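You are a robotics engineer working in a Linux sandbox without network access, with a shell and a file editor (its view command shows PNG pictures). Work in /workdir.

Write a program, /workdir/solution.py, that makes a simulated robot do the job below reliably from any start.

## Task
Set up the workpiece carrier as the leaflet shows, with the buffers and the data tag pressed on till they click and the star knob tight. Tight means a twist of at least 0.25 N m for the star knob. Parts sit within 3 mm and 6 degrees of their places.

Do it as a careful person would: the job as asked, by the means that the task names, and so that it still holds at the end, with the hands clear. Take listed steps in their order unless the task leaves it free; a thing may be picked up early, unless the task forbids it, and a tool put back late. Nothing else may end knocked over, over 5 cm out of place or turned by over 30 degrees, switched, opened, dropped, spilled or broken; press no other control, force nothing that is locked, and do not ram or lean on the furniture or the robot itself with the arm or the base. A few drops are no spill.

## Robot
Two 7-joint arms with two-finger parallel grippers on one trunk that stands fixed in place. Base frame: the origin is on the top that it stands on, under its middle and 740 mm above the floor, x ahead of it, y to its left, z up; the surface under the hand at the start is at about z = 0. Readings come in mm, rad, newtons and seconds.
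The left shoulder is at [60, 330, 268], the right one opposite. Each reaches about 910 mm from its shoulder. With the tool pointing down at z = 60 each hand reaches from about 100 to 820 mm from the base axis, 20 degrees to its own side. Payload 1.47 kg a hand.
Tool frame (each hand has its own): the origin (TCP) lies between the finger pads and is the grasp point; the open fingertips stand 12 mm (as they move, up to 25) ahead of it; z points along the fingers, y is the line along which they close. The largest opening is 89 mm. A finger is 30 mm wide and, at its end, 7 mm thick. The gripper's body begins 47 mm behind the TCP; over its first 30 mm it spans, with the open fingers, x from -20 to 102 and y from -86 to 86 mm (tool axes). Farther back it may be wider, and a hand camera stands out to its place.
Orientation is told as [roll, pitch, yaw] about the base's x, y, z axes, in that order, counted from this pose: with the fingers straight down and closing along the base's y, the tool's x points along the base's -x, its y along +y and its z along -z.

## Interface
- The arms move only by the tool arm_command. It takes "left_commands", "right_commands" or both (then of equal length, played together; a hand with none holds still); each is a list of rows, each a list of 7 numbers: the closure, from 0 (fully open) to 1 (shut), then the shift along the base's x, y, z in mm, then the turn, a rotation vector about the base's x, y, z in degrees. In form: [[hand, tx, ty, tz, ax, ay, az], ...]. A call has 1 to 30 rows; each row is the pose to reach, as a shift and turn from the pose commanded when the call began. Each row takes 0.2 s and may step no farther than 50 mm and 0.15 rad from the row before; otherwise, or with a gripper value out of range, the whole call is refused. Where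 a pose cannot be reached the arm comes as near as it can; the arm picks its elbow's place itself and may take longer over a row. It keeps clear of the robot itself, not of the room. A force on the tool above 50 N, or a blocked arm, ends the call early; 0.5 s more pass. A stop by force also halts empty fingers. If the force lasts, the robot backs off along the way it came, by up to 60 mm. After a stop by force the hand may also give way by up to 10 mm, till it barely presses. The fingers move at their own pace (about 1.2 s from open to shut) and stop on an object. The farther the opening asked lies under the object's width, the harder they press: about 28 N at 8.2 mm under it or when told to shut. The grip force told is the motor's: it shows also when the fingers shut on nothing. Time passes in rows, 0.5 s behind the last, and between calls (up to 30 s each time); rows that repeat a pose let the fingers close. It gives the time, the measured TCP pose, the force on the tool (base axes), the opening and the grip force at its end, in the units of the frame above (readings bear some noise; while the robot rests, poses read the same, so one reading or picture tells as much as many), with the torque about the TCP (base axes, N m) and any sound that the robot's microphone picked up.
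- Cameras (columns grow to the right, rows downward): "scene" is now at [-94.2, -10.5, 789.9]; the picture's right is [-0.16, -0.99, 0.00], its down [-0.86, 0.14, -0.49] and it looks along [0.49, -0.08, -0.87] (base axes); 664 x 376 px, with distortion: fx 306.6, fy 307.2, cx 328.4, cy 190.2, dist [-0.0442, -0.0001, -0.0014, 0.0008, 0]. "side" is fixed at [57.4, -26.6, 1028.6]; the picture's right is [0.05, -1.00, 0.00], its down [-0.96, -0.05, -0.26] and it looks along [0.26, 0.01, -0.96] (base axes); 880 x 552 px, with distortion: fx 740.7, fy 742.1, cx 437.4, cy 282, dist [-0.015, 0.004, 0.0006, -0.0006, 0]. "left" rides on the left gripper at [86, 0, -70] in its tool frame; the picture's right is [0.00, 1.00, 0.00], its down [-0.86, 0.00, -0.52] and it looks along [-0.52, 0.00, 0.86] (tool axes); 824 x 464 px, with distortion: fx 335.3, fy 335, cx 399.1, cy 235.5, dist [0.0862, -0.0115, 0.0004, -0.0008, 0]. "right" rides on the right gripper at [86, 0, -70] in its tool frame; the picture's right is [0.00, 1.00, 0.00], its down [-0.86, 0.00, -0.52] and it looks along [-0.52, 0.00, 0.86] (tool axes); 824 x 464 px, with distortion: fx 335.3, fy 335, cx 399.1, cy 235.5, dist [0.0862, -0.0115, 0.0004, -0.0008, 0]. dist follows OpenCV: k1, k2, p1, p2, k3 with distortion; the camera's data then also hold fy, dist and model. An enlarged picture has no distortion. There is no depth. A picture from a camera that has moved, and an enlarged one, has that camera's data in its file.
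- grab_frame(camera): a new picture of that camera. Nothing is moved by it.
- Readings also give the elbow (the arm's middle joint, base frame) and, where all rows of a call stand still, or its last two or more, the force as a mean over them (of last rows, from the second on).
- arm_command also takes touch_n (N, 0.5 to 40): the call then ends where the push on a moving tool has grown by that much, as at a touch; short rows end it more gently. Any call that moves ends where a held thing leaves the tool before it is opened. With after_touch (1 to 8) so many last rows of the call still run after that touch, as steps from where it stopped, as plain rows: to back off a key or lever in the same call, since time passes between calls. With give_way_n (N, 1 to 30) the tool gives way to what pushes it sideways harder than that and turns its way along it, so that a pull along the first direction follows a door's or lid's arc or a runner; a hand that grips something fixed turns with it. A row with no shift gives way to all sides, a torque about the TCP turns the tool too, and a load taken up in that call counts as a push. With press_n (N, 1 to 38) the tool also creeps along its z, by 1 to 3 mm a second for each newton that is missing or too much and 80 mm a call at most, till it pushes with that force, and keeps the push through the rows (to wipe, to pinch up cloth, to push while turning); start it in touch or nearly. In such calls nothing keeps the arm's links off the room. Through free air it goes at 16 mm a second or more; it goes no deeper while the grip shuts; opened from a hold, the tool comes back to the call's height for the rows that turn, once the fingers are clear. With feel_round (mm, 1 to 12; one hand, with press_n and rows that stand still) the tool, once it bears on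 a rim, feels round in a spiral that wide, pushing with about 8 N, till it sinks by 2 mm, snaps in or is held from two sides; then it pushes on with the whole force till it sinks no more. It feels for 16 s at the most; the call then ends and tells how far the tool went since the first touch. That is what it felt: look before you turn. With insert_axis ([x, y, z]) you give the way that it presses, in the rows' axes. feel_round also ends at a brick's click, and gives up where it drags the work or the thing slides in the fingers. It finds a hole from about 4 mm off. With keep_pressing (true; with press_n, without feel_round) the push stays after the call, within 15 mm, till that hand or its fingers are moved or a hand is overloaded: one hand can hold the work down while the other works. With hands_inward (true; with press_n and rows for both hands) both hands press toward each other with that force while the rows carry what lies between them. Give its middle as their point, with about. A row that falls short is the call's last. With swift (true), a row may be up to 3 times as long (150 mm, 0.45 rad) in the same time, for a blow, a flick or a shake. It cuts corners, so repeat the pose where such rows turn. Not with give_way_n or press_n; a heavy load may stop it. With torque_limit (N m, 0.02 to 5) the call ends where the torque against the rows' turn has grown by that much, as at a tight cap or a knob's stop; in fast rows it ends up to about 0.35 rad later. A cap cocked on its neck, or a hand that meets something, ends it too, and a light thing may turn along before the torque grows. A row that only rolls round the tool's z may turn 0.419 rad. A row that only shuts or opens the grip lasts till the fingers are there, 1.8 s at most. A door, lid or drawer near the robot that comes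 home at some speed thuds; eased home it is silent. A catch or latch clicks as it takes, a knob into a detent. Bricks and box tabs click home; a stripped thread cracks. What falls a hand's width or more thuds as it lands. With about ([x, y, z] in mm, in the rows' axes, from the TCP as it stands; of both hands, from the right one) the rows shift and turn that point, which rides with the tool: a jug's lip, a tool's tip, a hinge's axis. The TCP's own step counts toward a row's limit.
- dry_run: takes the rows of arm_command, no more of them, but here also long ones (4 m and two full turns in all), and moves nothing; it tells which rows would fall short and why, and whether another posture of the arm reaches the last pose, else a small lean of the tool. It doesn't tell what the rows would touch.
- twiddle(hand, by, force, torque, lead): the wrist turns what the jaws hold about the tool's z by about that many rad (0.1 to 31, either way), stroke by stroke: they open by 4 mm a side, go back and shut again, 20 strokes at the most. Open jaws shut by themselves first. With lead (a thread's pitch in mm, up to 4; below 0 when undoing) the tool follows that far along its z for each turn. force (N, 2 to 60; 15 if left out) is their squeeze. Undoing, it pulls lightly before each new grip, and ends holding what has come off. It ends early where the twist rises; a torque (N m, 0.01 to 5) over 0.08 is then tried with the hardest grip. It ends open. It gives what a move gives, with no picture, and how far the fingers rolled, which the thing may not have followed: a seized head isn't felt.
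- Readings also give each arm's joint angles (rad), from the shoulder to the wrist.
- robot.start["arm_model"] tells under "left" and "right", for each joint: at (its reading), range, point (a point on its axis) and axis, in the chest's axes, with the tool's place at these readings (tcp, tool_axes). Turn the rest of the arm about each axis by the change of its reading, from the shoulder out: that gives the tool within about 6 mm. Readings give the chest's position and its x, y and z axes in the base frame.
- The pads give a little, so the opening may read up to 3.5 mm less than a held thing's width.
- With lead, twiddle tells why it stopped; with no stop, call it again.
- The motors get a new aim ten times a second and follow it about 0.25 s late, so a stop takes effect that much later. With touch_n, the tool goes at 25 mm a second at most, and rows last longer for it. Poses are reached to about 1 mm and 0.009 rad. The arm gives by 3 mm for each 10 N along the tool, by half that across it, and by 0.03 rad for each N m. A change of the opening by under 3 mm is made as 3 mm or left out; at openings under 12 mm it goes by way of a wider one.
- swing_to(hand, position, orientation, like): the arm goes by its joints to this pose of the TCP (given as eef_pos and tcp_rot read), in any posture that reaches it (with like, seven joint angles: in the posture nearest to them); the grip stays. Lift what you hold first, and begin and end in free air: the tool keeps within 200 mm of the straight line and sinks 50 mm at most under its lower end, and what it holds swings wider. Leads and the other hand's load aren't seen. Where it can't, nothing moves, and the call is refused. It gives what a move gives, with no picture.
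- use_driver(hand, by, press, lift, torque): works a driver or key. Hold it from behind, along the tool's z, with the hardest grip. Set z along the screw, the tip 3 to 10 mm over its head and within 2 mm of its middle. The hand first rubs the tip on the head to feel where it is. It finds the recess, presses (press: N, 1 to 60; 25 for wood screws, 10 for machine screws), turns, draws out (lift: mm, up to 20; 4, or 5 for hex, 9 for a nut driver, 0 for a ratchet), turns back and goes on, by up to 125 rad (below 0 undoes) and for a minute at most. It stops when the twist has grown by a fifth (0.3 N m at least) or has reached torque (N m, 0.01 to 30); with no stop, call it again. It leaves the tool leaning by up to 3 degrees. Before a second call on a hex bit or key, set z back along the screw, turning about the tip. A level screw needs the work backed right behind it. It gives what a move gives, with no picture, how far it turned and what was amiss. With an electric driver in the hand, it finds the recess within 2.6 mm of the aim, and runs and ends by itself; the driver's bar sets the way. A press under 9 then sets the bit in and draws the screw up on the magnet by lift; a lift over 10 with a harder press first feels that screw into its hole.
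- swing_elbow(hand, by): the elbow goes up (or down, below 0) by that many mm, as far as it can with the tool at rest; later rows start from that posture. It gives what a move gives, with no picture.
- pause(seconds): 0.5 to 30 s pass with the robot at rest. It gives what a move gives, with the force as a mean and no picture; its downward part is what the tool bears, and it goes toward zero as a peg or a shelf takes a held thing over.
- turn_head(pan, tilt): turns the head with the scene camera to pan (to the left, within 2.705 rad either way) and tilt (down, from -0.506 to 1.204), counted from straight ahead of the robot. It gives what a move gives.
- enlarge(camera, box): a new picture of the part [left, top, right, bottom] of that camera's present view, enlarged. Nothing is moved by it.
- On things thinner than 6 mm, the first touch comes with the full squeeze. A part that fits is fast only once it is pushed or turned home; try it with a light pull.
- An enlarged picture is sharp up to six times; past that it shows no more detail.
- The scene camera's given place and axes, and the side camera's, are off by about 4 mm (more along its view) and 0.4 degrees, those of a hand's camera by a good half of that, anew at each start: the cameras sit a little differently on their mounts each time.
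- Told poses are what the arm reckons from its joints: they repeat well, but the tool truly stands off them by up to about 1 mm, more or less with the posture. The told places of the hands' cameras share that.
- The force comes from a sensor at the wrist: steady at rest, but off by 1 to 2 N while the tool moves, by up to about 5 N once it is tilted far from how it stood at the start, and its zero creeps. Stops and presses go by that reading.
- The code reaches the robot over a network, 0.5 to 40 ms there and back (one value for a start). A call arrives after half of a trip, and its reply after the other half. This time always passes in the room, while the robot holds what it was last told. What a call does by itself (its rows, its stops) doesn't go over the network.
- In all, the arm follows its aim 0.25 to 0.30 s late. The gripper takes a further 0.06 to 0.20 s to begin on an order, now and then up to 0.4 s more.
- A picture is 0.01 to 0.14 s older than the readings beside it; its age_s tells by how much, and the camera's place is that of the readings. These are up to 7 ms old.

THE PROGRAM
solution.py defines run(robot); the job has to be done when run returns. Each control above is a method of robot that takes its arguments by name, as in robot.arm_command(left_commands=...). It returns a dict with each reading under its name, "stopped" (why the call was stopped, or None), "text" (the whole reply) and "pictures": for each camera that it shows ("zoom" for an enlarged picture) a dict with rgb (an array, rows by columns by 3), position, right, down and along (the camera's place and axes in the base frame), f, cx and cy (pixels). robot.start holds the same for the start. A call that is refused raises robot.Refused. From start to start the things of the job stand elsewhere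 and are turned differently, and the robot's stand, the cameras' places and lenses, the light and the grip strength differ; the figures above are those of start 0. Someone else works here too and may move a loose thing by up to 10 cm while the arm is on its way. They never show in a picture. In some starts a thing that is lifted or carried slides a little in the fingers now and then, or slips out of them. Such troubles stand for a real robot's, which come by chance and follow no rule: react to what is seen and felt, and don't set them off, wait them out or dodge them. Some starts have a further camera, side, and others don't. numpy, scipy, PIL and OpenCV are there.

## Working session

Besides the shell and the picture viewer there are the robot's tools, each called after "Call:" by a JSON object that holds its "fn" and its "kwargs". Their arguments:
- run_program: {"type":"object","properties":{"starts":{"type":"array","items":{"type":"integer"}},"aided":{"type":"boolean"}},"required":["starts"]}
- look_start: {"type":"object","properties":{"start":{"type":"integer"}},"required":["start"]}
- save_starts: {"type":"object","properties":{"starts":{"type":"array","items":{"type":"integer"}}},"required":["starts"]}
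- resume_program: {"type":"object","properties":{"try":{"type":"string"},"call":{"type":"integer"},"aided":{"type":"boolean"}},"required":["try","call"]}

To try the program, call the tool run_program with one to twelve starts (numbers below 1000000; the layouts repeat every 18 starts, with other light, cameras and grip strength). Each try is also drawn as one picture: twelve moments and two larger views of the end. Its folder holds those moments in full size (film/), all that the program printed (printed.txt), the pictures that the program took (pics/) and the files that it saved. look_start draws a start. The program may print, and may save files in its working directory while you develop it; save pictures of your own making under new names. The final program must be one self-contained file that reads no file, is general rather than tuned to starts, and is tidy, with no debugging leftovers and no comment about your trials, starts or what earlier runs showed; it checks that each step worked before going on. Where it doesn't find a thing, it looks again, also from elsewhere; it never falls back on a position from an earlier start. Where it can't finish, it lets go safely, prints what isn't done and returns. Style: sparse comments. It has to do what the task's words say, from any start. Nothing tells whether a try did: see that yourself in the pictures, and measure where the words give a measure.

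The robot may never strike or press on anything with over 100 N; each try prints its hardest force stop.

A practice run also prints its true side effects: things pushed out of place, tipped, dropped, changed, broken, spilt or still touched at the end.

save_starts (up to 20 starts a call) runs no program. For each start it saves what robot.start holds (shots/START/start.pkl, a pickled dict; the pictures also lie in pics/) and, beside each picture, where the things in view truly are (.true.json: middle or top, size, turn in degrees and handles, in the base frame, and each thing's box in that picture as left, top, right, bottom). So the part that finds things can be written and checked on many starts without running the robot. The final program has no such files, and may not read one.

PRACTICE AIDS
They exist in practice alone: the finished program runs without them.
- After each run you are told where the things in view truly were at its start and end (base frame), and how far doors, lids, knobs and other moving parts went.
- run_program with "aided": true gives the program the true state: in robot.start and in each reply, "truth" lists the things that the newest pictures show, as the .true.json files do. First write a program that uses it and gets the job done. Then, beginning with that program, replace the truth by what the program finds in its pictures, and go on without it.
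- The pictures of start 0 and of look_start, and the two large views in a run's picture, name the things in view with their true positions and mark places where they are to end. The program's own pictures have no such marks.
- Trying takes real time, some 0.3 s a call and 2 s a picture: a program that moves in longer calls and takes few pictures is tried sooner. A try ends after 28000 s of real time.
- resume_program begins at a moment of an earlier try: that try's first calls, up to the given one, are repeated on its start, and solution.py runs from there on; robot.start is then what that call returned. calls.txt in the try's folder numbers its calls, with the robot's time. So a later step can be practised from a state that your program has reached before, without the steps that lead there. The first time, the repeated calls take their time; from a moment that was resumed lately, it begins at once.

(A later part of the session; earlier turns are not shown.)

```bash
cd /workdir && cat src/e_*.py src/f_*.py
```

```text
# ---------------------------------------------------------------- finding things

CELL = 4.0
AREA = np.stack(np.meshgrid(np.arange(20, 700, CELL), np.arange(-620, 620, CELL), [0.0], indexing='ij'), -1)[:, :, 0]
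REVERSAL = {'buffer': 20, 'tag': 13, 'thin pin': 48, 'thick pin': 48}
TINT = {'buffer': 'black', 'thick pin': 'black', 'tag': 'yellow', 'bush': 'yellow', 'knob': 'red',
        'washer': 'plain', 'thin pin': 'plain', 'nest': 'blue'}


def plan_views(views, images, z, solids=()):
    """Each image as a map of the area at height z; NaN where its view does not see."""
    points = (AREA + UP * np.asarray(z)[..., None]).reshape(-1, 3)
    maps = [np.where(view.sees(points, solids).reshape(AREA.shape[:2]),
                     sample(image.astype(np.float32), view.project(points).reshape(*AREA.shape[:2], 2)), np.nan)
            for view, image in zip(views, images)]
    return np.array(maps)


def tint_map(views, tint, z, solids=()):
    return plan_views(views, [view.tints[tint] for view in views], z, solids)


def mean_seen(maps):
    return np.nansum(maps, 0) / np.maximum(np.isfinite(maps).sum(0), 1)


def peaks(scores, spacing, least):
    cells = np.argwhere((scores == ndimage.maximum_filter(scores, int(2 * spacing / CELL) + 1)) & (scores > least))
    return sorted(map(tuple, cells), key=lambda cell: -scores[cell])


def rectangles(filled, inner, outer, turns, least=0.25):
    """Poses on the table at which the inner rectangle is filled and the rest of the outer one is empty."""
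    reach = int(norm(outer[1][:2]) / CELL) + 3
    grid = np.stack(np.meshgrid(*[np.arange(-reach, reach + 1) * CELL] * 2, [0], indexing='ij'), -1)[:, :, 0]
    scores = []
    for turn in turns:
        inside, around = (ramp(distance(grid @ turn_z(turn), (T, half + 99 * UP, False)), CELL / 2, -CELL / 2)
                          for T, half, _ in (inner, outer))
        kernel = inside / inside.sum() - (around - inside) / (around - inside).sum()
        scores.append(cv2.filter2D(filled.astype(np.float32), -1, kernel.astype(np.float32), borderType=cv2.BORDER_CONSTANT))
    scores = np.array(scores)
    return [pose(AREA[cell], turn_z(turns[scores[:, cell[0], cell[1]].argmax()])) for cell in peaks(scores.max(0), 60, least)]


def find_flat(kind, views, others, likely_heading=None):
    """The best fit for the carrier, a board or the nest, clear of the others; None if there is none."""
    length, width, top = PLATES[kind][0]
    solids, options = solids_of(others), []
    for level in (0, 30) if kind == 'nest' else (0,):
        places = rectangles(mean_seen(tint_map(views, TINT.get(kind, 'covered'), top + level)),
                            box((0, 0, 0), (length, width, 0)), box((0, 0, 0), (length + 30, width + 30, 0)), range(0, 180, 4))
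        places = [T for T in places if all(norm(T[:2, 3] - other.T[:2, 3]) > 120 for other in others if other.kind != 'nest')]
        for T, turn in itertools.product(places[:4], range(0, 360, 90 if 'board' in kind else 180)):
            thing = Thing(kind, shifted(T, UP * level) @ pose(R=turn_z(turn)))
            refine(thing, views, (14, 9, 6, 4), UPRIGHT if kind == 'nest' else FLAT, solids)
            share, length_seen = np.transpose([edge_support(refine(Thing(kind, thing.T), [view], (4, 2.5, 1.5), FLAT, solids), [view], solids)
                                               for view in views])
            thing.score = share @ length_seen / (length_seen.sum() + 5)
            if thing.score > 0.25:
                likely = 0 if likely_heading is None else 0.15 * np.cos(np.radians(heading(thing.T) - likely_heading))
                options.append((thing.score + likely, thing))
    return max(options, key=lambda option: option[0], default=(0, None))[1]


def find_leaflet(views, solids):
    """Finds the foot of the leaflet, which faces the robot."""
    white = mean_seen(tint_map(views, 'white', 0, solids))
    places = rectangles(white, box((0, 6, 0), (420, 12, 0)), box((0, 0, 0), (450, 24, 0)), range(-130, -50, 2), 0.45)
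    return [refine(Thing('leaflet', T), views, (10, 6, 4), FLAT) for T in places[:1]]


def find_clutter(views, things):
    """Boxes round whatever else covers the mat, and a map of the bare mat."""
    solids = ROBOT_SOLIDS + solids_of(things)
    maps = tint_map(views, 'covered', 0, solids)
    bare = np.nan_to_num(maps, nan=1).min(0) < 0.5
    covered = ndimage.binary_opening(ndimage.binary_closing(~bare & np.isfinite(maps).any(0), iterations=2), iterations=7)
    boxes, band = [], 8
    for row in range(0, len(covered), band):
        for run, in ndimage.find_objects(ndimage.label(covered[row:row + band].mean(0) > 0.5)[0]):
            low, high = AREA[row, run.start], AREA[row, run.stop - 1] + [band * CELL, 0, 80]
            boxes.append(box((low + high) / 2, high - low))
    return boxes, bare


def spots(views, tint, things, clutter):
    """Places of that tint where the pictures show edges that the known things do not account for."""
    covers = ROBOT_SOLIDS + solids_of(t for t in things if t.kind not in PLATES) + [(T, half + 15, False) for T, half, _ in clutter]
    covers += [(t.T @ LABELS[t.kind][0], *LABELS[t.kind][1:]) for t in things if t.kind in LABELS]
    images = []
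    for view in views:
        edges = ramp(view.edges, 0.4, 0.8).astype(np.float32)
        for thing in (t for t in things if t.kind in PLATES):
            points = outline(thing.kind, apply(inverse(thing.T), view.eye), 1)[0]
            for pixel in view.project(apply(thing.T, np.vstack([points, points * [1, 1, 0]]))).round().astype(int).tolist():
                cv2.circle(edges, pixel, 3, 0, -1)
        grid = np.indices(edges.shape)[::-1, 1::3, 1::3].transpose(1, 2, 0)
        covered = hidden(view.ground(grid.reshape(-1, 2)), view.eye, covers + view.fingers, 4).reshape(grid.shape[:2])
        free = cv2.resize(np.float32(~covered), tuple(view.size))
        blobs = [cv2.GaussianBlur(image * free, (0, 0), width * view.scale(view.ground(view.size[None] / 2)[0]))
                 for image, width in ((edges, 12), (np.float32(view.tints[tint]), 7))]
        images.append(np.sqrt(blobs[0] * blobs[1]))
    level = ground_level(AREA, things) + 14
    scores = mean_seen(plan_views(views, images, level, ROBOT_SOLIDS + solids_of(t for t in things if t.kind == 'leaflet')))
    return [AREA[cell] + UP * level[cell] for cell in peaks(scores, 12, 0.08)]


def axis_choices(kind):
    tilts = (0, 90) if 'pin' in kind else (0, 14, 27, 40, 53, 66, 78, 90, 106, 122, 140, 160, 180)
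    counts = [max(1, round((48 if 'pin' in kind else 26) * np.sin(np.radians(tilt)))) for tilt in tilts]
    return [turn_z(360 * k / count) @ turn_y(tilt) for tilt, count in zip(tilts, counts) for k in range(count)]


@functools.lru_cache(None)
def template(kind, slant):
    """The outline and some inner points, about the thing's middle, as seen from that many degrees off its axis."""
    shape = 'plain knob' if kind == 'knob' else kind
    points, tangents, weights = round_outline(shape, turn_y(slant) @ [0, 0.01, 400], 2.5)
    levels = np.linspace(2, height(kind) - 2, 3)
    inner = np.vstack([circle(6) * 0.7 * np.interp(z, *np.array(PROFILES[kind]).T[::-1]) + UP * z for z in levels])
    return points - UP * height(kind) / 2, tangents, weights, inner - UP * height(kind) / 2


class Patch:
    """A view's surroundings of a point, at one pixel to the mm, as evidence for edges and tints."""
    HALF = 64

    def __init__(self, view, point, solids):
        self.point, self.range = point, norm(view.eye - point)
        self.axes = turn_onto(UP, point - view.eye)
        plane = np.indices((2 * self.HALF,) * 2)[::-1].transpose(1, 2, 0) - self.HALF
        places = point + plane @ self.axes[:, :2].T
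        self.seen = view.sees(places.reshape(-1, 3), solids).reshape(places.shape[:2])
        rgb = sample(view.smooth(0.8 if view.scale(point) < 2.2 else 1.6), view.project(places))
        edges = [cv2.GaussianBlur(cv2.dilate(layer, np.ones((3, 3))), (0, 0), 0.9) for layer in edge_layers(rgb)]
        self.edges = np.array([layer - np.maximum(1.1 * cv2.GaussianBlur(layer, (0, 0), 5), 0.3) for layer in edges]) * self.seen
        self.tints = tints(rgb, view.hand.mat)

    def flatten(self, offsets):
        local = offsets @ self.axes
        return local[:, :2] / (1 + local[:, 2:] / self.range)

    def scores(self, kind, turns, heights, shifts):
        """Evidence for the thing, for each of its turns, with its middle at that height and each shift."""
        tint = np.minimum(self.tints[TINT[kind]] - 0.5, 0.5 * (TINT[kind] != 'plain')) * self.seen
        layers = np.float32(np.concatenate([self.edges, tint[None]])).ravel()
        size = 2 * self.HALF
        steps = self.flatten(shifts).round().astype(int) @ [1, size]
        result = []
        for R, z in zip(turns, heights):
            back = -self.axes[:, 2] @ R
            points, tangents, weights, inner = template(kind, 5 * round(angle_between(back, UP) / 5))
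            R = R @ turn_z(np.degrees(np.arctan2(back[1], back[0])))
            pixels = self.flatten(np.vstack([points, inner]) @ R.T + UP * (z - self.point[2])).round().astype(int)
            along = tangents @ R.T @ self.axes
            layer = np.r_[np.round(np.arctan2(along[:, 0], -along[:, 1]) * 8 / np.pi).astype(int) % 8, [8] * len(inner)]
            cells = layer * size * size + (pixels + self.HALF) @ [1, size]
            result.append(np.r_[weights, [1.0] * len(inner)] @ layers.take(cells[:, None] + steps, mode='clip'))
        return np.array(result)


def resting_heights(kind, R, levels):
    """The heights of the thing's middle where it lies on one of the levels or stands in a hole there."""
    lift = -((part_cloud(kind) - UP * height(kind) / 2) @ R[2]).min()
    sunk = [level - SHANK[kind] for level in levels if kind in SHANK and R[2, 2] > 0.99 and level > SHANK[kind]]
    return [level + lift for level in [*levels, *sunk]]


def gleam(view, pin, solids):
    """Evidence for a polished pin, whose edges are faint: it stands out from the ground all along."""
    spine = apply(pin.T, np.arange(0.5, height(pin.kind))[:, None] * UP)
    across = np.cross(pin.axis, unit(pin.centre - view.eye))
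    offsets = np.r_[-22, -18, 18, 22, np.arange(-3.5, 4)]
    light = np.log(sample(view.smooth(0.8), view.project(spine[:, None] + offsets[:, None] * unit(across))).mean(2) + 20)
    contrast = np.maximum(np.abs(light[:, 4:] - np.median(light[:, :4])).max(1), np.ptp(light[:, 4:], axis=1))
    return (2 * ramp(contrast, 0.15, 0.4) - 1.4)[view.sees(spine, solids)].sum() * norm(across)


def evidence(thing, views, solids):
    """How much of the pictures the thing explains, in mm of edge for each view that sees it."""
    total = []
    for view in views:
        share, length = edge_support(thing, [view], solids)
        inner = apply(thing.T, template(thing.kind, 0)[3] + UP * height(thing.kind) / 2)
        inner = inner[view.sees(inner, solids)]
        if len(inner) > 4:
            tint = tints(sample(view.smooth(0.8), view.project(inner)[None]), view.hand.mat)[TINT[thing.kind]].mean()
            total.append((share - 0.3) * length - 150 * max(0.55 - tint, 0)
                         + (gleam(view, thing, solids) if thing.kind == 'thin pin' else 0))
    return sum(total) / max(len(total), 1.5)


def implausibility(thing, things):
    """A penalty for a thing that floats, sinks into another or leans on nothing."""
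    points = apply(thing.T, part_cloud(thing.kind))
    room = np.min([distance(points, solid) for solid in solids_of(things) + ROBOT_SOLIDS], 0)
    if thing.kind in SHANK and thing.tilt < 10 and any(
            norm(apply(t.T, [x, y, 0])[:2] - thing.centre[:2]) < 4 for t in things if t.kind in PLATES for x, y, _ in PLATES[t.kind][1]):
        return 0
    misfit = max(abs(min(room.min(), points[:, 2].min())) - 2.5, 0)
    leaning = room[points[:, 2] > points[:, 2].min() + 4].min() < 3
    resting = min(abs(thing.tilt - tilt) for tilt in RESTING_TILTS[thing.kind]) < 8
    return 6 * misfit + 20 * (not leaning and not resting) + 6 * (thing.tilt > 100)


def judged(kind, T, views, things):
    solids = ROBOT_SOLIDS + solids_of(things)
    thing = refine(Thing(kind, T), views, (3, 2, 1.5, 1), (5, 5, 5, 0.1, 0.1, 0.3), solids)
    if kind == 'washer' and thing.tilt > 90:
        thing.T = thing.T @ pose(UP * height(kind), turn_y(180))
    thing.score = evidence(thing, views, solids) - implausibility(thing, things)
    return thing


def search(kinds, point, views, things, keep=3):
    """Poses of things of these kinds that rest near the point, the best first."""
    views = [view for view in views if view.sees(point + circle(6) * 10, ROBOT_SOLIDS).sum() > 2]
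    patches = [Patch(view, point, ROBOT_SOLIDS + solids_of(t for t in things if t.kind not in PLATES)) for view in views]
    shifts = np.stack(np.meshgrid(*[np.arange(-16, 17, 1.6)] * 2, [0]), -1).reshape(-1, 3)
    levels = set(ground_level(point + shifts, things))
    found = []
    for kind in kinds if views else ():
        turns, heights = zip(*[(R, z) for R in axis_choices(kind) for z in resting_heights(kind, R, levels)])
        scores = sum(patch.scores(kind, turns, heights, shifts) for patch in patches)
        taken = []
        for k in np.argsort(-scores.max(1)):
            if all(angle_between(turns[k][:, 2], turns[j][:, 2]) > 20 or abs(heights[k] - heights[j]) > 5 for j in taken):
                taken.append(k)
            if len(taken) == keep:
                break
        options = [judged(kind, pose([*(point + shifts[scores[k].argmax()])[:2], heights[k]], turns[k] @ turn_z(spin))
                          @ pose(-UP * height(kind) / 2), views, things)
                   for k in taken for spin in ((0, 20, 40) if kind == 'knob' else (0,))]
        best = max(options, key=lambda thing: thing.score)
        if kind in REVERSAL:
            options.append(judged(kind, best.T @ pose(UP * REVERSAL[kind], turn_y(180)), views, things))
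        found += options
    return sorted(found, key=lambda thing: -thing.score)


def find_parts(views, wanted, things, clutter, ruled_out):
    """Finds the wanted number of each kind of round part among the known things."""
    parts = []
    for tint in ('red', 'yellow', 'black', 'plain'):
        kinds = [kind for kind in wanted if wanted[kind] and TINT[kind] == tint and kind in PROFILES]
        if not kinds:
            continue
        places = spots(views, tint, things + parts, clutter)[:14 if tint == 'plain' else sum(wanted[k] for k in kinds) + 4]
        options = [thing for point in places for thing in search(kinds, point, views, things + parts)]
        for thing in sorted(options, key=lambda thing: -thing.score):
            if (thing.score > 0 and sum(part.kind == thing.kind for part in parts) < wanted[thing.kind]
                    and all(norm(thing.centre - other.centre) > 20 for other in parts + [t for t in ruled_out if t.kind == thing.kind])):
                parts.append(thing)
    return parts


def settle(thing, views, solids):
    """Takes a thing that nearly stands or lies for one that does so exactly, and fits it again."""
    nearest = 90 * round(thing.tilt / 90)
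    freedom = (5, 5, 5, 0.1, 0.1, 0.3)
    if abs(thing.tilt - nearest) < (3 if thing.kind == 'nest' else 7):
        axis = unit(thing.axis * ([1, 1, 0] if nearest == 90 else UP))
        thing.T = pose(thing.centre - axis * height(thing.kind) / 2, turn_onto(thing.axis, axis) @ thing.T[:3, :3])
        freedom = freedom if nearest == 90 else UPRIGHT
    return refine(thing, views, (1.5, 1, 0.8), freedom, solids)

# ---------------------------------------------------------------- grasps

# Where the fingers may take a part: from and to which height, and its width there.
BANDS = {
    'buffer': [(0.5, 19.5, 38)], 'tag': [(0.5, 12.3, 29.8)], 'washer': [(0.4, 7.6, 31.4)], 'nest': [(0, 16, 48)],
    'bush': [(14.5, 22.5, 27.6), (1.7, 14, 17.7)], 'knob': [(16, 25, 38.5), (0, 16, 18.4)],
    'thin pin': [(18, 30, 21.8), (30, 47, 11.8), (1.6, 18, 11.7)],
    'thick pin': [(18, 30, 21.8), (30, 47, 15.7), (1.6, 18, 11.7)],
}
# Up to which tilt a part that is let go falls on its foot, and between which tilts on its side.
TOPPLES = {'buffer': (30, 78, 102), 'tag': (35, 82, 98), 'washer': (50, 0, 0), 'nest': (12, 0, 0), 'bush': (10, 55, 108),
           'knob': (10, 45, 108), 'thin pin': (-1, 75, 105), 'thick pin': (-1, 75, 105)}
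APPROACH = 55.0


class Grip(NamedTuple):
    T: np.ndarray
    lean: int
    width: float
    cost: float


class Plan(NamedTuple):
    cost: float
    hand: Hand
    grip: Grip
    opening: float
    pick: np.ndarray
    place: np.ndarray
    final: bool


@functools.lru_cache(None)
def grips(kind):
    """The ways to hold a part, as poses of the tool in the part's frame."""
    result = []
    for low, high, width in BANDS[kind]:
        tip = fingertip(width)
        wider = [solid for solid in own_solids(kind) if kind in PROFILES and solid[1][0] > width / 2 + 3]
        fingers = np.vstack([points for points, _ in gripper_pieces(round(width))[:3]])
        choices = (((0, 180), range(-30, 40, 10), (0,)) if kind == 'nest'
                   else ((0,), range(-170, 190, 10), (0, -5, 5, -9, 9)))
        for yaw, lean, offset, depth in itertools.product(*choices, (0, 1.25, 2.5, 4, 6, 8, 12)):
            T = pose(UP * (low + high) / 2 - tool(yaw, lean) @ [offset, 0, tip - depth], tool(yaw, lean))
            x, _, z = apply(inverse(T), np.arange(low + 0.25, high, 0.5)[:, None] * UP).T
            contact = 0.5 * ramp(np.minimum(15 - np.abs(x), tip - z), 0, 3.5).sum()
            if contact > 3 and all(distance(apply(T, fingers), solid).min() > 1.5 for solid in wider):
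                result.append(Grip(T, lean, width, 5 / min(contact, 10) + 0.05 * abs(offset) + 0.02 * abs(depth - 6)))
    if kind in PROFILES:
        # End to end, which only serves to fetch a lying part out of a tight spot.
        for yaw, offset, depth in itertools.product((90, -90), (0, -6, 6, -11, 11), (4, 7)):
            R = turn_y(90) @ tool(yaw)
            T = pose(UP * height(kind) / 2 - R @ [offset, 0, fingertip(height(kind)) - depth], R)
            result.append(Grip(T, 90, height(kind), 4 + 0.1 * abs(offset) + 4 / depth))
    return result


@functools.lru_cache(None)
def spins(step):
    return np.array([pose(R=turn_z(turn)) for turn in range(0, 360, step)])


@functools.lru_cache(None)
def gripper_corners(gap):
    tips, *_, body, camera, _ = (points for points, _ in gripper_pieces(round(gap)))
    groups = [tips[tips[:, 1] > 0], tips[tips[:, 1] < 0], body, camera]
    return np.vstack([box_surface(group.min(0), group.max(0), 100) for group in groups])


def corners_clear(poses, gap, room):
    """A quick first test for many poses of the tool."""
    points = gripper_corners(gap) @ poses[:, :3, :3].transpose(0, 2, 1) + poses[:, None, :3, 3]
    return np.minimum(room.around(points[:, :16], 1), room.around(points[:, 16:], 1)) > 0.9


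def tightness(T, gaps, room):
    """A cost for how close the gripper at T comes to things; it may come closer from above than from the side."""
    if any(room.clearance(T, gap, 1) < 0.9 for gap in gaps):
        return np.inf
    return 0.25 * (4.5 - min(room.clearance(shifted(T, UP * 4), gap, 4.5) for gap in gaps)) ** 2


def backed(T, by):
    return shifted(T, -by * T[:3, 2])


def seating(hand, kind, grip, seat, room):
    """The cost and the tool's pose of the best way to put the part in its seat with this grip."""
    best = np.inf, None
    if not -40 <= grip.lean <= 60 or kind == 'knob' and (grip.width < 30 or grip.lean or abs(grip.T[0, 3]) > 1):
        return best
    poses = seat @ spins(360 if kind == 'nest' else 15) @ grip.T
    options = [(hand.effort(T), T) for T in poses[corners_clear(poses, grip.width + 6, room)]]
    for effort, T in sorted(options, key=lambda option: option[0]):
        if effort < best[0]:
            best = min(best, (effort + tightness(T, (grip.width, grip.width + 6), room), T), key=lambda option: option[0])
    return best[0] + (abs(grip.lean) / 25) ** 1.5, best[1]


def station(hand, bare, room):
    """A free place on the mat, with a bearing in which the tool can lean far to both sides there."""
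    raised = Room([(shifted(T, UP * 20), half, is_round) for T, half, is_round in room.solids])
    free, places = ndimage.distance_transform_edt(np.pad(bare, 1))[1:-1:6, 1:-1:6] * CELL, AREA[::6, ::6]
    headroom = np.min([distance(places + UP * 180, solid) for solid in ROBOT_SOLIDS + hand.cell.backdrop()], 0)
    costs = norm(places - [340, 300 * hand.side, 0]) / 250 + ramp(headroom, 220, 80) * 3 - np.minimum(free, 80) / 30
    options = []
    for cost, place in sorted(zip(costs[free > 35], places[free > 35]), key=lambda option: option[0])[:150]:
        if len(options) > 8 and cost > sorted(option[0] for option in options)[8]:
            break
        for yaw in range(0, 360, 30):
            poses = [pose(place + UP * 38, tool(yaw, lean)) for lean in (60, -28)]
            if all(raised.clearance(T, 50, 7) > 6 for T in poses):
                options.append((cost + sum(hand.strain(shifted(T, -UP * 15)) for T in poses), pose(place, turn_z(yaw)), poses))
    for cost, place, poses in sorted(options, key=lambda option: option[0])[:20]:
        if np.isfinite(cost) and hand.route(shifted(poses[0], UP * 30), poses):
            return place
    return None


def stages_left(kind, tilt):
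    """How many more times a part that is let go at this tilt has to be handled; None if it might fall either way."""
    upright, low, high = TOPPLES[kind]
    return 1 if tilt <= upright else 2 if low <= tilt <= high else 3 if tilt > 165 else None


def setting_down(hand, thing, grip, place, room):
    """The cost and the tool's pose of the best way to set the part down with this grip, nearer to upright."""
    options = [(np.inf, None)]
    for lean in range(-25, 61, 5) if place is not None else ():
        R = tool(0, lean) @ grip.T[:3, :3].T
        tilt = angle_between(R[:, 2], UP)
        stages = stages_left(thing.kind, tilt)
        if stages is None or thing.set_down and 1 < stages >= (stages_left(thing.kind, thing.tilt) or 3):
            continue
        if stages == 2 and ('pin' in thing.kind or abs(R[1, 2]) > 0.5):
            R = turn_z(-np.degrees(np.arctan2(R[1, 2], R[0, 2]))) @ R
        T = place @ pose(UP * resting_heights(thing.kind, R, [0])[0], R) @ pose(-UP * height(thing.kind) / 2) @ grip.T
        drop = max(1.2 - apply(T, gripper_corners(grip.width))[:16, 2].min(), 0)
        askew = min(abs(tilt - resting) for resting in RESTING_TILTS.get(thing.kind, (0,)))
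        if drop < 6:
            options.append((6 * stages + drop / 2 + askew / 12 + ((lean - 10) / 35) ** 2, shifted(T, UP * drop)))
    best = options[0]
    for cost, T in sorted(options[1:], key=lambda option: option[0]):
        if cost < best[0]:
            cost += tightness(T, (grip.width, grip.width + 10), room) + hand.effort(T)
            best = min(best, (cost, T), key=lambda option: option[0])
    return best


def picks(thing, grip, room):
    """Poses of the tool that take the thing with this grip, from above and with the corners clear, and their costs."""
    step = 360 if thing.kind == 'nest' else 60 if thing.kind == 'knob' and grip.width > 30 else 15
    poses = thing.T @ spins(step) @ grip.T
    poses = poses[(poses[:, 2, 2] < -0.45) & (poses[:, 2, 0] > -0.6)]
    costs = (np.degrees(np.arccos(np.clip(-poses[:, 2, 2], -1, 1))) / 45) ** 2 + 2 * poses[:, 2, 1] ** 2
    if thing.tilt > 45:
        # A lying part rolls aside, so one finger may come down close along it.
        poses = np.vstack([poses @ pose([0, shift, 0]) for shift in (0, -3, 3)])
        costs = np.r_[costs, costs + 3, costs + 3]
    clear = corners_clear(poses, grip.width + 5, room) if len(poses) else []
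    return poses[clear], costs[clear]


def picking(grip, T, room):
    """The cost of the pick and the opening to come with."""
    tight, opening = min((tightness(T, (grip.width, grip.width + extra), room) + 2.5 - extra / 4, grip.width + extra)
                         for extra in (10, 5))
    if np.isinf(tight) or any(room.clearance(backed(T, by), opening, 3) < 2 for by in (12, 25, 40, APPROACH)):
        return np.inf, opening
    return tight, opening


def plans(cell, thing, seat):
    """Ways to take the thing to its seat, or to a better pose on the table; the best first."""
    room = Room(cell.solids(but=thing))
    stations = functools.lru_cache(None)(lambda hand: station(hand, cell.bare_mat(but=thing), room))

    def by_grip(hand, grip, poses, awkward):
        """Yields ever closer lower bounds of the cost, and a plan once its cost is known."""
        cost = grip.cost + np.clip(-hand.side * thing.centre[1] / 40, 0, 3.5)
        for T in cell.tried:
            awkward = awkward + 1.5 * (np.abs(poses - T)[:, :3] < [0.3, 0.3, 0.3, 15]).all((1, 2))
        yield cost + awkward.min() + min(abs(grip.lean) / 25, 3.3) ** 1.5 + 2, None
        awkward = awkward + [hand.effort(T) for T in poses]
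        yield cost + awkward.min() + min(abs(grip.lean) / 25, 3.3) ** 1.5 + 1, None
        (onward, place), final = seating(hand, thing.kind, grip, seat, room), True
        if onward > 7:
            yield cost + awkward.min() + 7, None
            staging = setting_down(hand, thing, grip, stations(hand), room)
            if staging[0] < onward:
                (onward, place), final = staging, False
        found = []
        for k in np.argsort(awkward):
            bound = cost + onward + awkward[k]
            while found and found[0][0] <= bound:
                yield heapq.heappop(found)[::2]
            yield bound, None
            tight, opening = picking(grip, poses[k], room)
            heapq.heappush(found, (bound + tight, k, Plan(bound + tight, hand, grip, opening, poses[k], place, final)))
        yield from (entry[::2] for entry in sorted(found))

    searches = [by_grip(hand, grip, *options) for grip in grips(thing.kind) for options in [picks(thing, grip, room)]
                for hand in cell.hands if len(options[0])]
    for cost, plan in heapq.merge(*searches, key=lambda entry: entry[0]):
        if np.isinf(cost):
            return
        if plan:
            yield plan


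def shoves(cell, thing):
    """Ways to push a part out of a tight spot with shut fingers, as hand, first pose and travel; the best first."""
    room, points, options = Room(cell.solids(but=thing)), apply(thing.T, part_cloud(thing.kind)), []
    fingers = np.vstack([piece for piece, _ in gripper_pieces(0)[:3]])
    for bearing, length in itertools.product(range(0, 360, 10), (50, 100)):
        way = turn_z(bearing)[:, 0]
        rear = points[points @ way < (points @ way).min() + 3].mean(0) * [1, 1, 0]
        if (angle_between(thing.centre * [1, 1, 0] - rear, way) > 20
                or any(room.around(points + UP * 3 + way * by) < 0 for by in range(10, length + 30, 10))):
            continue
        space = sum(room.around(thing.centre[None] + way * length + UP * z, z) / z for z in (30, 130))
        for skew, lean, spin, aside in itertools.product((0, -12, 12), (0, -25, 25, 40, 50), (0, 180), (0, -4, 4)):
            R = tool(bearing + skew, lean) @ turn_z(spin)
            low = fingers @ R.T + UP * (4 - (fingers @ R[2]).min())
            low = low[low[:, 2] < min(points[:, 2].max(), 16)]
            offset = low.mean(0) * [1, 1, 0] + way * (np.max((low - low.mean(0)) @ way) + 6) + UP * ((fingers @ R[2]).min() - 4)
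            T = pose(rear - offset + np.cross(UP, way) * aside, R)
            poses = [backed(T, by) for by in (0, 20, APPROACH)] + [shifted(T, way * by) for by in range(20, length + 1, 20)]
            if all(room.clearance(each, 0, 2) > 0.5 for each in poses):
                cost = abs(lean) / 30 + abs(aside) / 8 + abs(skew) / 24 - 8 * space
                options += [(cost + hand.effort(T), hand, T, way * length) for hand in cell.hands]
    return [option[1:] for option in sorted(options, key=lambda option: option[0]) if np.isfinite(option[0])]
```

```bash
cd /workdir && cat src/g_*.py src/x_log.py dev.py lg.sh tr.sh build.sh ed.py
```

```text
# ---------------------------------------------------------------- looking

# Poses from which a hand sees its half of the table: x, y, z, bearing and lean; each round looks from elsewhere.
SURVEYS = [((335, 290, 380, 180, 19), (255, 135, 390, 0, 12)),
           ((345, 400, 385, 180, 24), (290, 140, 390, 0, 5)),
           ((330, 170, 385, 180, 22), (300, 380, 390, 0, 10))]


def zoom_box(T, point, zoom):
    """The part of a hand camera's picture that lies round the point."""
    local = apply(inverse(T @ CAMERA), point)
    ray = local[:2] / local[2]
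    half = np.array([412, 232]) / zoom
    middle = np.clip([399, 235] + 335 * ray * (1 + 0.08 * ray @ ray), half, [824, 464] - half)
    return [int(value) for value in np.r_[middle - half, middle + half]]


def view_pose(eye, point, yaw):
    """A pose of the tool whose camera, at eye, has the point well clear of the fingers; None if it would not."""
    sight = turn_z(-yaw) @ (point - eye)
    R = tool(yaw, np.clip(23 - np.degrees(np.arctan2(sight[0], -sight[2])), 0, 55))
    T = pose(eye - R @ CAMERA[:3, 3], R)
    x, y, z = apply(inverse(T @ CAMERA), point)
    return T if abs(x) < 0.7 * z and -0.45 * z < y < 0.02 * z else None


class Cell:
    """The robot and what it knows of the things on the table."""

    def __init__(self, robot):
        self.robot, self.reply = robot, robot.start
        self.things, self.clutter, self.ruled_out, self.tried = [], [], [], []
        self.fast = False
        self.bare = None
        self.calibrated = False
        self.hands = Hand(self, 'left'), Hand(self, 'right')

    def ask(self, name, **arguments):
        try:
            reply = getattr(self.robot, name)(**arguments)
        except self.robot.Refused as refusal:
            raise Trouble(f'{name} was refused: {refusal}')
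        heard = ' '.join(line for line in reply['text'].splitlines() if line.startswith('heard'))
        for sound in re.findall('snap|click|pop', heard):
            self.fast = sound != 'pop'
        return reply

    def call(self, name, **arguments):
        self.reply = self.ask(name, **arguments)
        return self.reply

    def first(self, kind):
        return next((thing for thing in self.things if thing.kind == kind), None)

    def others(self, but=None):
        return [thing for thing in self.things if thing is not but and all(thing is not hand.held for hand in self.hands)]

    def solids(self, but=None):
        return ROBOT_SOLIDS + self.clutter + self.backdrop()[:1] + solids_of(self.others(but))

    def backdrop(self):
        """The wall, taken to stand right behind the leaflet, and the leaflet."""
        leaflet = self.first('leaflet')
        return [box((leaflet.T[0, 3] + 250, 0, 500), (100, 3000, 1000)), *leaflet.solids()] if leaflet else []

    def fitted(self):
        return [thing for thing in self.things if thing.seat is not None]

    def bare_mat(self, but):
        bare = self.bare.copy()
        for solid in solids_of(thing for thing in self.others(but) if thing.kind in KIT):
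            bare &= distance(AREA * [1, 1, 0] + UP * solid[0][2, 3], solid) > 0
        return bare

    def move_carrier(self, T):
        self.first('carrier').T = T
        for thing in self.fitted():
            thing.T = T @ thing.seat

    def use(self, hand):
        for other in self.hands:
            if other is not hand:
                other.park()

    def picture(self, hand, box):
        reply = self.ask('enlarge', camera=hand.name, box=box)
        return View(reply['pictures']['zoom'], hand, hand.T, hand.gap)

    def close_up(self, hand, point, zoom):
        return self.picture(hand, zoom_box(hand.T, point, zoom))

    def look(self, hand, point, zoom, earlier=(), high=250, out=140, yaws=(180, 135, 225, 90, 270)):
        """Goes and takes a picture of the point, from another side than the earlier ones; None if it cannot."""
        options, solids = [], self.solids()
        room = Room(solids)
        for bearing in circle(12):
            eye = point * [1, 1, 0] + out * bearing + UP * high
            if any(angle_between(bearing, (view.eye - point) * [1, 1, 0]) < 80 for view in earlier):
                continue
            blocked = hidden(point + circle(8) * 12, eye, [s for s in solids if distance(point, s) > 3], 0).mean()
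            for T in (view_pose(eye, point, yaw) for yaw in yaws):
                if T is not None and room.clearance(T, OPEN) > 20:
                    options.append((hand.effort(T) + 2 * blocked, T))
        for cost, T in sorted(options, key=lambda option: option[0])[:6]:
            if np.isfinite(cost) and hand.go(T):
                return self.close_up(hand, point, zoom)
        return None

    def overview(self, poses):
        views = []
        for hand in self.hands:
            if self.calibrated:
                self.use(hand)
            for x, y, z, yaw, lean in poses:
                T = pose([x, y * hand.side, z], tool(yaw, lean))
                if not (self.calibrated or views[-1:] and views[-1].hand is hand) or not hand.go(T):
                    hand.swing(T)
                views.append(self.picture(hand, [100, 0, 700, 338]))
            if hand.mat is None:
                hand.mat = np.mean([mat_colour(view) for view in views[-len(poses):]], 0)
            hand.park()
        return views

    def survey(self, attempt):
        """Looks over the whole table and finds everything that is not yet fitted."""
        views = self.overview(SURVEYS[attempt % len(SURVEYS)])
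        fitted, before = self.fitted(), self.first('carrier')
        flats = []
        for kind in ('nest', 'carrier', 'board B', 'board A'):
            likely = -90 if 'board' in kind else heading(before.T) if kind == 'carrier' and before else None
            if all(thing.kind != kind for thing in fitted):
                flats += filter(None, [find_flat(kind, views, flats, likely)])
        plates = [thing for thing in flats if thing.kind != 'nest']
        leaflet = find_leaflet(views, solids_of(flats)) or [thing for thing in self.things if thing.kind == 'leaflet']
        if len(plates) < 3 or not leaflet:
            raise Trouble('the carrier, a board or the leaflet is not in sight')
        self.things = flats + leaflet + fitted
        self.move_carrier(self.first('carrier').T)
        if not self.calibrated:
            calibrate(views + self.carrier_views(), plates, (8, 6, 4, 3, 2, 1.5, 1))
            self.calibrated = True
        for thing in flats:
            refine(thing, views, (5, 3, 2, 1.5), UPRIGHT if thing.kind == 'nest' else FLAT, self.solids(but=thing))
        self.move_carrier(self.first('carrier').T)
        self.clutter, self.bare = find_clutter(views, self.things)
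        wanted = {kind: count - sum(thing.kind == kind for thing in fitted) for kind, count in KIT.items()}
        self.things += find_parts(views, wanted, self.things, self.clutter, self.ruled_out)

    def carrier_views(self):
        middle, views = apply(self.first('carrier').T, UP * PLATE_TOP), []
        for hand in self.hands:
            own = []
            for yaws in ((180,), (90 * hand.side, 60 * hand.side)):
                own += filter(None, [self.look(hand, middle, 1.2, own, 270, 80, yaws)])
            views += own
            hand.park()
        return views

    def inspect(self, thing):
        """Looks at a loose thing from two sides and corrects its pose."""
        views, others = [], self.others(but=thing)
        for hand in sorted(self.hands * 2, key=lambda hand: -hand.side * thing.centre[1] + hand.side * 1e-6):
            if len(views) < 2:
                self.use(hand)
                views += filter(None, [self.look(hand, thing.centre, 1.4 if thing.kind == 'nest' else 2.6, views)])
        if thing.kind == 'nest':
            options = [refine(Thing('nest', thing.T @ pose(R=turn_z(turn))), views, (8, 5, 3, 2, 1)) for turn in (0, 180)]
            for option in options:
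                option.score = 100 * (edge_support(option, views)[0] - 0.25)
        else:
            alike = [kind for kind in KIT if TINT[kind] == TINT[thing.kind]]
            options = search(alike, thing.centre, views, others, 4) + [judged(thing.kind, thing.T, views, others)]
        best = max(options, key=lambda option: option.score)
        log('inspect', thing.kind, thing.centre, [v.n for v in views], [(o.kind, round(o.tilt), round(o.score)) for o in sorted(options, key=lambda o: -o.score)[:4]]) #DEV
        if best.kind != thing.kind or best.score < 20:
            self.ruled_out.append(thing)
            raise Trouble(f'the {thing.kind} is not where it was seen')
        thing.T = settle(best, views, solids_of(others)).T
        log_views('inspect', views, [thing], thing.centre) #DEV
        return views

import time as _time, pickle as _pickle
_LOG = dict(cell=None, n=0, v=0, t0=_time.time())
np.set_printoptions(precision=2, suppress=True, linewidth=200)
def log(*a):
    c = _LOG['cell']
    with open('log.txt', 'a') as f:
        print('%6.1f' % (c.reply['time'] if c else 0), *[x if not isinstance(x, str) else x.replace('\n', ' / ') for x in a], file=f)
def log_start(cell):
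    _LOG['cell'] = cell
def _state(cell):
    return dict(things=[(t.kind, t.T, t.score, t.seat) for t in cell.things], clutter=cell.clutter,
                hands=[dict(mount=h.mount, mat=h.mat, opening=h.opening, grip=h.grip, held=h.held and cell.things.index(h.held)) for h in cell.hands],
                reply={k: v for k, v in cell.reply.items() if k != 'pictures'})
def log_step(cell, number):
    s = _state(cell); s['bare'] = cell.bare; s['start'] = {k: v for k, v in cell.robot.start.items() if k != 'pictures'}
    _pickle.dump(s, open('state%02d.pkl' % number, 'wb'))
def log_things(cell):
    log('   things', '; '.join('%s %d,%d,%d t%d s%.0f' % (t.kind, *t.centre, t.tilt, t.score * (100 if t.kind in PLATES else 1)) for t in cell.things if t.seat is None))
def log_views(tag, views, things, centre=None):
    for view in views:
        im = np.ascontiguousarray(view.rgb[..., ::-1]).copy()
        for t in things:
            pts = apply(t.T, outline(t.kind, apply(inverse(t.T), view.eye), 2.0)[0]); pts = pts[view.sees(pts)]
            for u in view.project(pts): cv2.circle(im, tuple(np.round(u * 16).astype(int).tolist()), 14, (255, 0, 255), -1, cv2.LINE_AA, 4)
        cv2.imwrite('o%03d_%s_%s.jpg' % (view.n, tag, things[0].kind.replace(' ', '')), im)
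_call, _picture = Cell.call, Cell.picture
def _logged_call(self, name, **a):
    r = _call(self, name, **a)
    side = 'left' if 'left_commands' in a or a.get('hand') == 'left' else 'right'
    opts = {k: v for k, v in a.items() if k not in ('left_commands', 'right_commands', 'hand', 'like', 'position', 'orientation')}
    extra = [l for l in r['text'].split('\n') if not l.startswith(('time', 'left_', 'right_', 'chest', 'head', 'left joints', 'right joints'))]
    with open('trace.txt', 'a') as f:
        print('%6.1f' % r['time'], name[:7], side[0], len(a.get(side + '_commands', ())), opts, np.array(r[side + '_eef_pos']), 'F', np.array(r[side + '_wrist_force']), 'gap', r[side + '_finger_gap'],
              'q', np.round(r[side + '_joint angles'], 1), ' / '.join(extra), file=f)
    return r
def _logged_picture(self, hand, box):
    view = _picture(self, hand, box)
    _LOG['v'] += 1; view.n = _LOG['v']
    s = _state(self); s.update(hand=hand.name, T=hand.T, gap=hand.gap, told=view.told, f=view.f, middle=view.middle, png=cv2.imencode('.png', view.rgb)[1])
    _pickle.dump(s, open('v%03d.pkl' % view.n, 'wb'))
    return view
Cell.call, Cell.picture = _logged_call, _logged_picture
import json,glob,sys,os,pickle,time
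from lib import *
import lib
from mont import mont
np.set_printoptions(precision=2,suppress=True,linewidth=200)
NAMES={'carrier plate':'carrier','buffer board':'board A','pin board':'board B','nest plate':'nest','leaflet':'leaflet','corner buffer':'buffer','data tag':'tag','brass bush':'bush','thin locating pin':'thin pin','thick locating pin':'thick pin','thick washer':'washer','star knob':'knob'}
DIRS=sorted(glob.glob('runs/00[678]_*'))
class H:
    def __init__(s,n): s.name=n; s.mount=np.eye(4); s.side=1 if n=='left' else -1; s.balance=np.ones(3)
def load(d):
    D=json.load(open(d+'/data.json')); hands={n:H(n) for n in ('left','right')}; views=[]
    for e in D['log']:
        p=dict(e['cam']); p['rgb']=cv2.imread(d+'/d%02d.png'%e['n'])[...,::-1]
        v=View(p,hands[e['hand']],np.array(e['T']),e['gap']); v.tag=e['tag']; v.n=e['n']; views.append(v)
    truth=[]
    for t in D['truth']:
        k=NAMES[t['name']]
        if any(x.kind==k and norm(x.c-t['centre'])<4 for x in truth): continue
        T=pose(np.array(t['centre'])-UP*t['size'][2]/2,turn_z(t['yaw']))
        if k not in PROFILES and k!='nest': T[2,3]=0
        if k=='leaflet': T=T@pose([0,-96.5,0])
        th=Thing(k,T); th.t=t; th.c=np.array(t['centre']); truth.append(th)
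    return hands,views,truth
def draw(view,things,up=1,crop=None,solids=()):
    im=cv2.resize(view.rgb.astype(np.uint8)[...,::-1],None,fx=up,fy=up,interpolation=cv2.INTER_CUBIC)
    for t in things:
        pts=outline(t.kind,apply(inverse(t.T),view.eye),1.5)[0]
        pts=apply(t.T,pts); pts=pts[view.sees(pts,solids)]
        for u in (view.project(pts)+0.5)*up-0.5: cv2.circle(im,tuple(np.round(u*16).astype(int)),12,(255,0,255),-1,cv2.LINE_AA,4)
    if crop is not None:
        X,r=crop; u=view.project(X)*up; h=int(r*view.scale(X)*up)
        im=cv2.getRectSubPix(im,(2*h,2*h),tuple(map(float,u)))
    return im
def loadcal(d):
    hands,views,truth=load(d); c=pickle.load(open(d+'/cal.pkl','rb'))
    for n,h in hands.items(): h.mount=c['mount'][n]
    for v in views: v.slack=c['slack'].get(v.n,np.eye(4))
    for t in truth:
        if t.kind in c['plates']: t.T=c['plates'][t.kind]
    return hands,views,truth
def full(d):
    hands,views,truth=loadcal(d); P=pickle.load(open(d+'/parts.pkl','rb'))
    for i,T in P.items(): truth[i].T=T
    for h in hands.values(): h.mat=np.mean([mat_colour(v) for v in views[:4] if v.hand is h],0)
    flats=[t for t in truth if t.kind not in PROFILES]; parts=[t for t in truth if t.kind in PROFILES]
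    return hands,views,flats,parts
def lv(run,n):
    s=pickle.load(open('runs/%s/v%03d.pkl'%(run,n),'rb')); h=H(s['hand']); hs=s['hands'][s['hand']=='right']; h.mount=hs['mount']; h.mat=hs['mat']
    p=dict(position=s['told'][:3,3],right=s['told'][:3,0],down=s['told'][:3,1],along=s['told'][:3,2],f=s['f'],cx=s['middle'][0],cy=s['middle'][1],rgb=cv2.imdecode(s['png'],1))
    v=View(p,h,s['T'],s['gap']); v.n=n; v.things=[]
    for k,T,sc,seat in s['things']:
        t=Thing(k,T,sc); t.seat=seat; v.things.append(t)
    v.held=None if hs['held'] is None else v.things[hs['held']]; v.grip=hs['grip']; v.s=s
    v.first=lambda kind:next(t for t in v.things if t.kind==kind)
    return v
class Dry:
    class Refused(Exception): pass
    def dry_run(s,**k): return {'text':'ok'}
def cell_at(run,n):
    """Offline Cell in the state of logged view n."""
    s=pickle.load(open('runs/%s/v%03d.pkl'%(run,n),'rb')); z=pickle.load(open(sorted(glob.glob('runs/%s/state*.pkl'%run))[-1],'rb'))
    r=Dry(); r.start=z['start']; c=Cell(r); c.reply=s['reply']; c.clutter=s['clutter']; c.bare=z['bare']; c.calibrated=True
    for k,T,sc,seat in s['things']:
        t=Thing(k,T,sc); t.seat=seat; c.things.append(t)
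    for h,d in zip(c.hands,s['hands']):
        h.mount,h.mat,h.opening,h.grip=d['mount'],d['mat'],d['opening'],d['grip']; h.held=None if d['held'] is None else c.things[d['held']]
    return c
def put(hand,T,gap=None):
    r=hand.cell.reply=dict(hand.cell.reply); r[hand.name+'_eef_pos']=T[:3,3]; r[hand.name+'_tcp_rot']=Rotation.from_matrix(T[:3,:3]@DOWN).as_euler('xyz')
    q=hand.chain.solve(T)
    if q is not None: r[hand.name+'_joint angles']=q
    if gap is not None: r[hand.name+'_finger_gap']=gap; hand.opening=gap
#!/bin/bash
# lg.sh RUN [FROM_STEP] [TO_STEP]: compact log
awk -v a="${2:-0}" -v b="${3:-99}" '/=== step/{s=$4} s>=a && s<=b' runs/$1/log.txt | sed -E 's/ +/ /g; s/\[ /[/g; s/ \]/]/g; s/stopped in row [0-9]+ \((left|right) hand\): //; s/; the commanded pose.*(got|one)//; s/the force on the tool changed by as much as was asked/TOUCH/' | cut -c1-${W:-220}
f () 
{ 
    awk -v a=$2 -v b=$3 '$1>=a && $1<=b' runs/$1/trace.txt | sed -E 's/ +/ /g; s/\[ /[/g; s/ \]/]/g; s/; the commanded pose[^\/]*//; s/the force on the tool changed by as much as was asked/TOUCH/; s/arm_com //' | cut -c1-330
}
f "$@"
#!/bin/bash
# build.sh lib -> lib.py ; build.sh dev [FILE..] -> solution.py with logging ; build.sh final -> clean solution.py
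cd /workdir
cat src/[a-h]_*.py | grep -v '#DEV$' > lib.py
if [ "$1" = dev ]; then shift; cat src/[a-h]_*.py src/x_log.py "$@" > solution.py; python3 -c "import solution"; fi
if [ "$1" = final ]; then cp lib.py solution.py; python3 -c "import solution"; fi
def sub(p,a,b,n=1):
    p='src/'+p if not p.startswith('t') else p
    s=open(p).read(); assert a in s,(p,a); open(p,'w').write(s.replace(a,b) if n==0 else s.replace(a,b,n))
def between(p,a,b,new):
    p='src/'+p; s=open(p).read(); i=s.index(a); j=s.index(b,i) if b else len(s); open(p,'w').write(s[:i]+new+s[j:])
A,B,C,D,E,F,G,H='a_geometry.py b_things.py c_motion.py d_vision.py e_finding.py f_planning.py g_cell.py h_job.py'.split()
```

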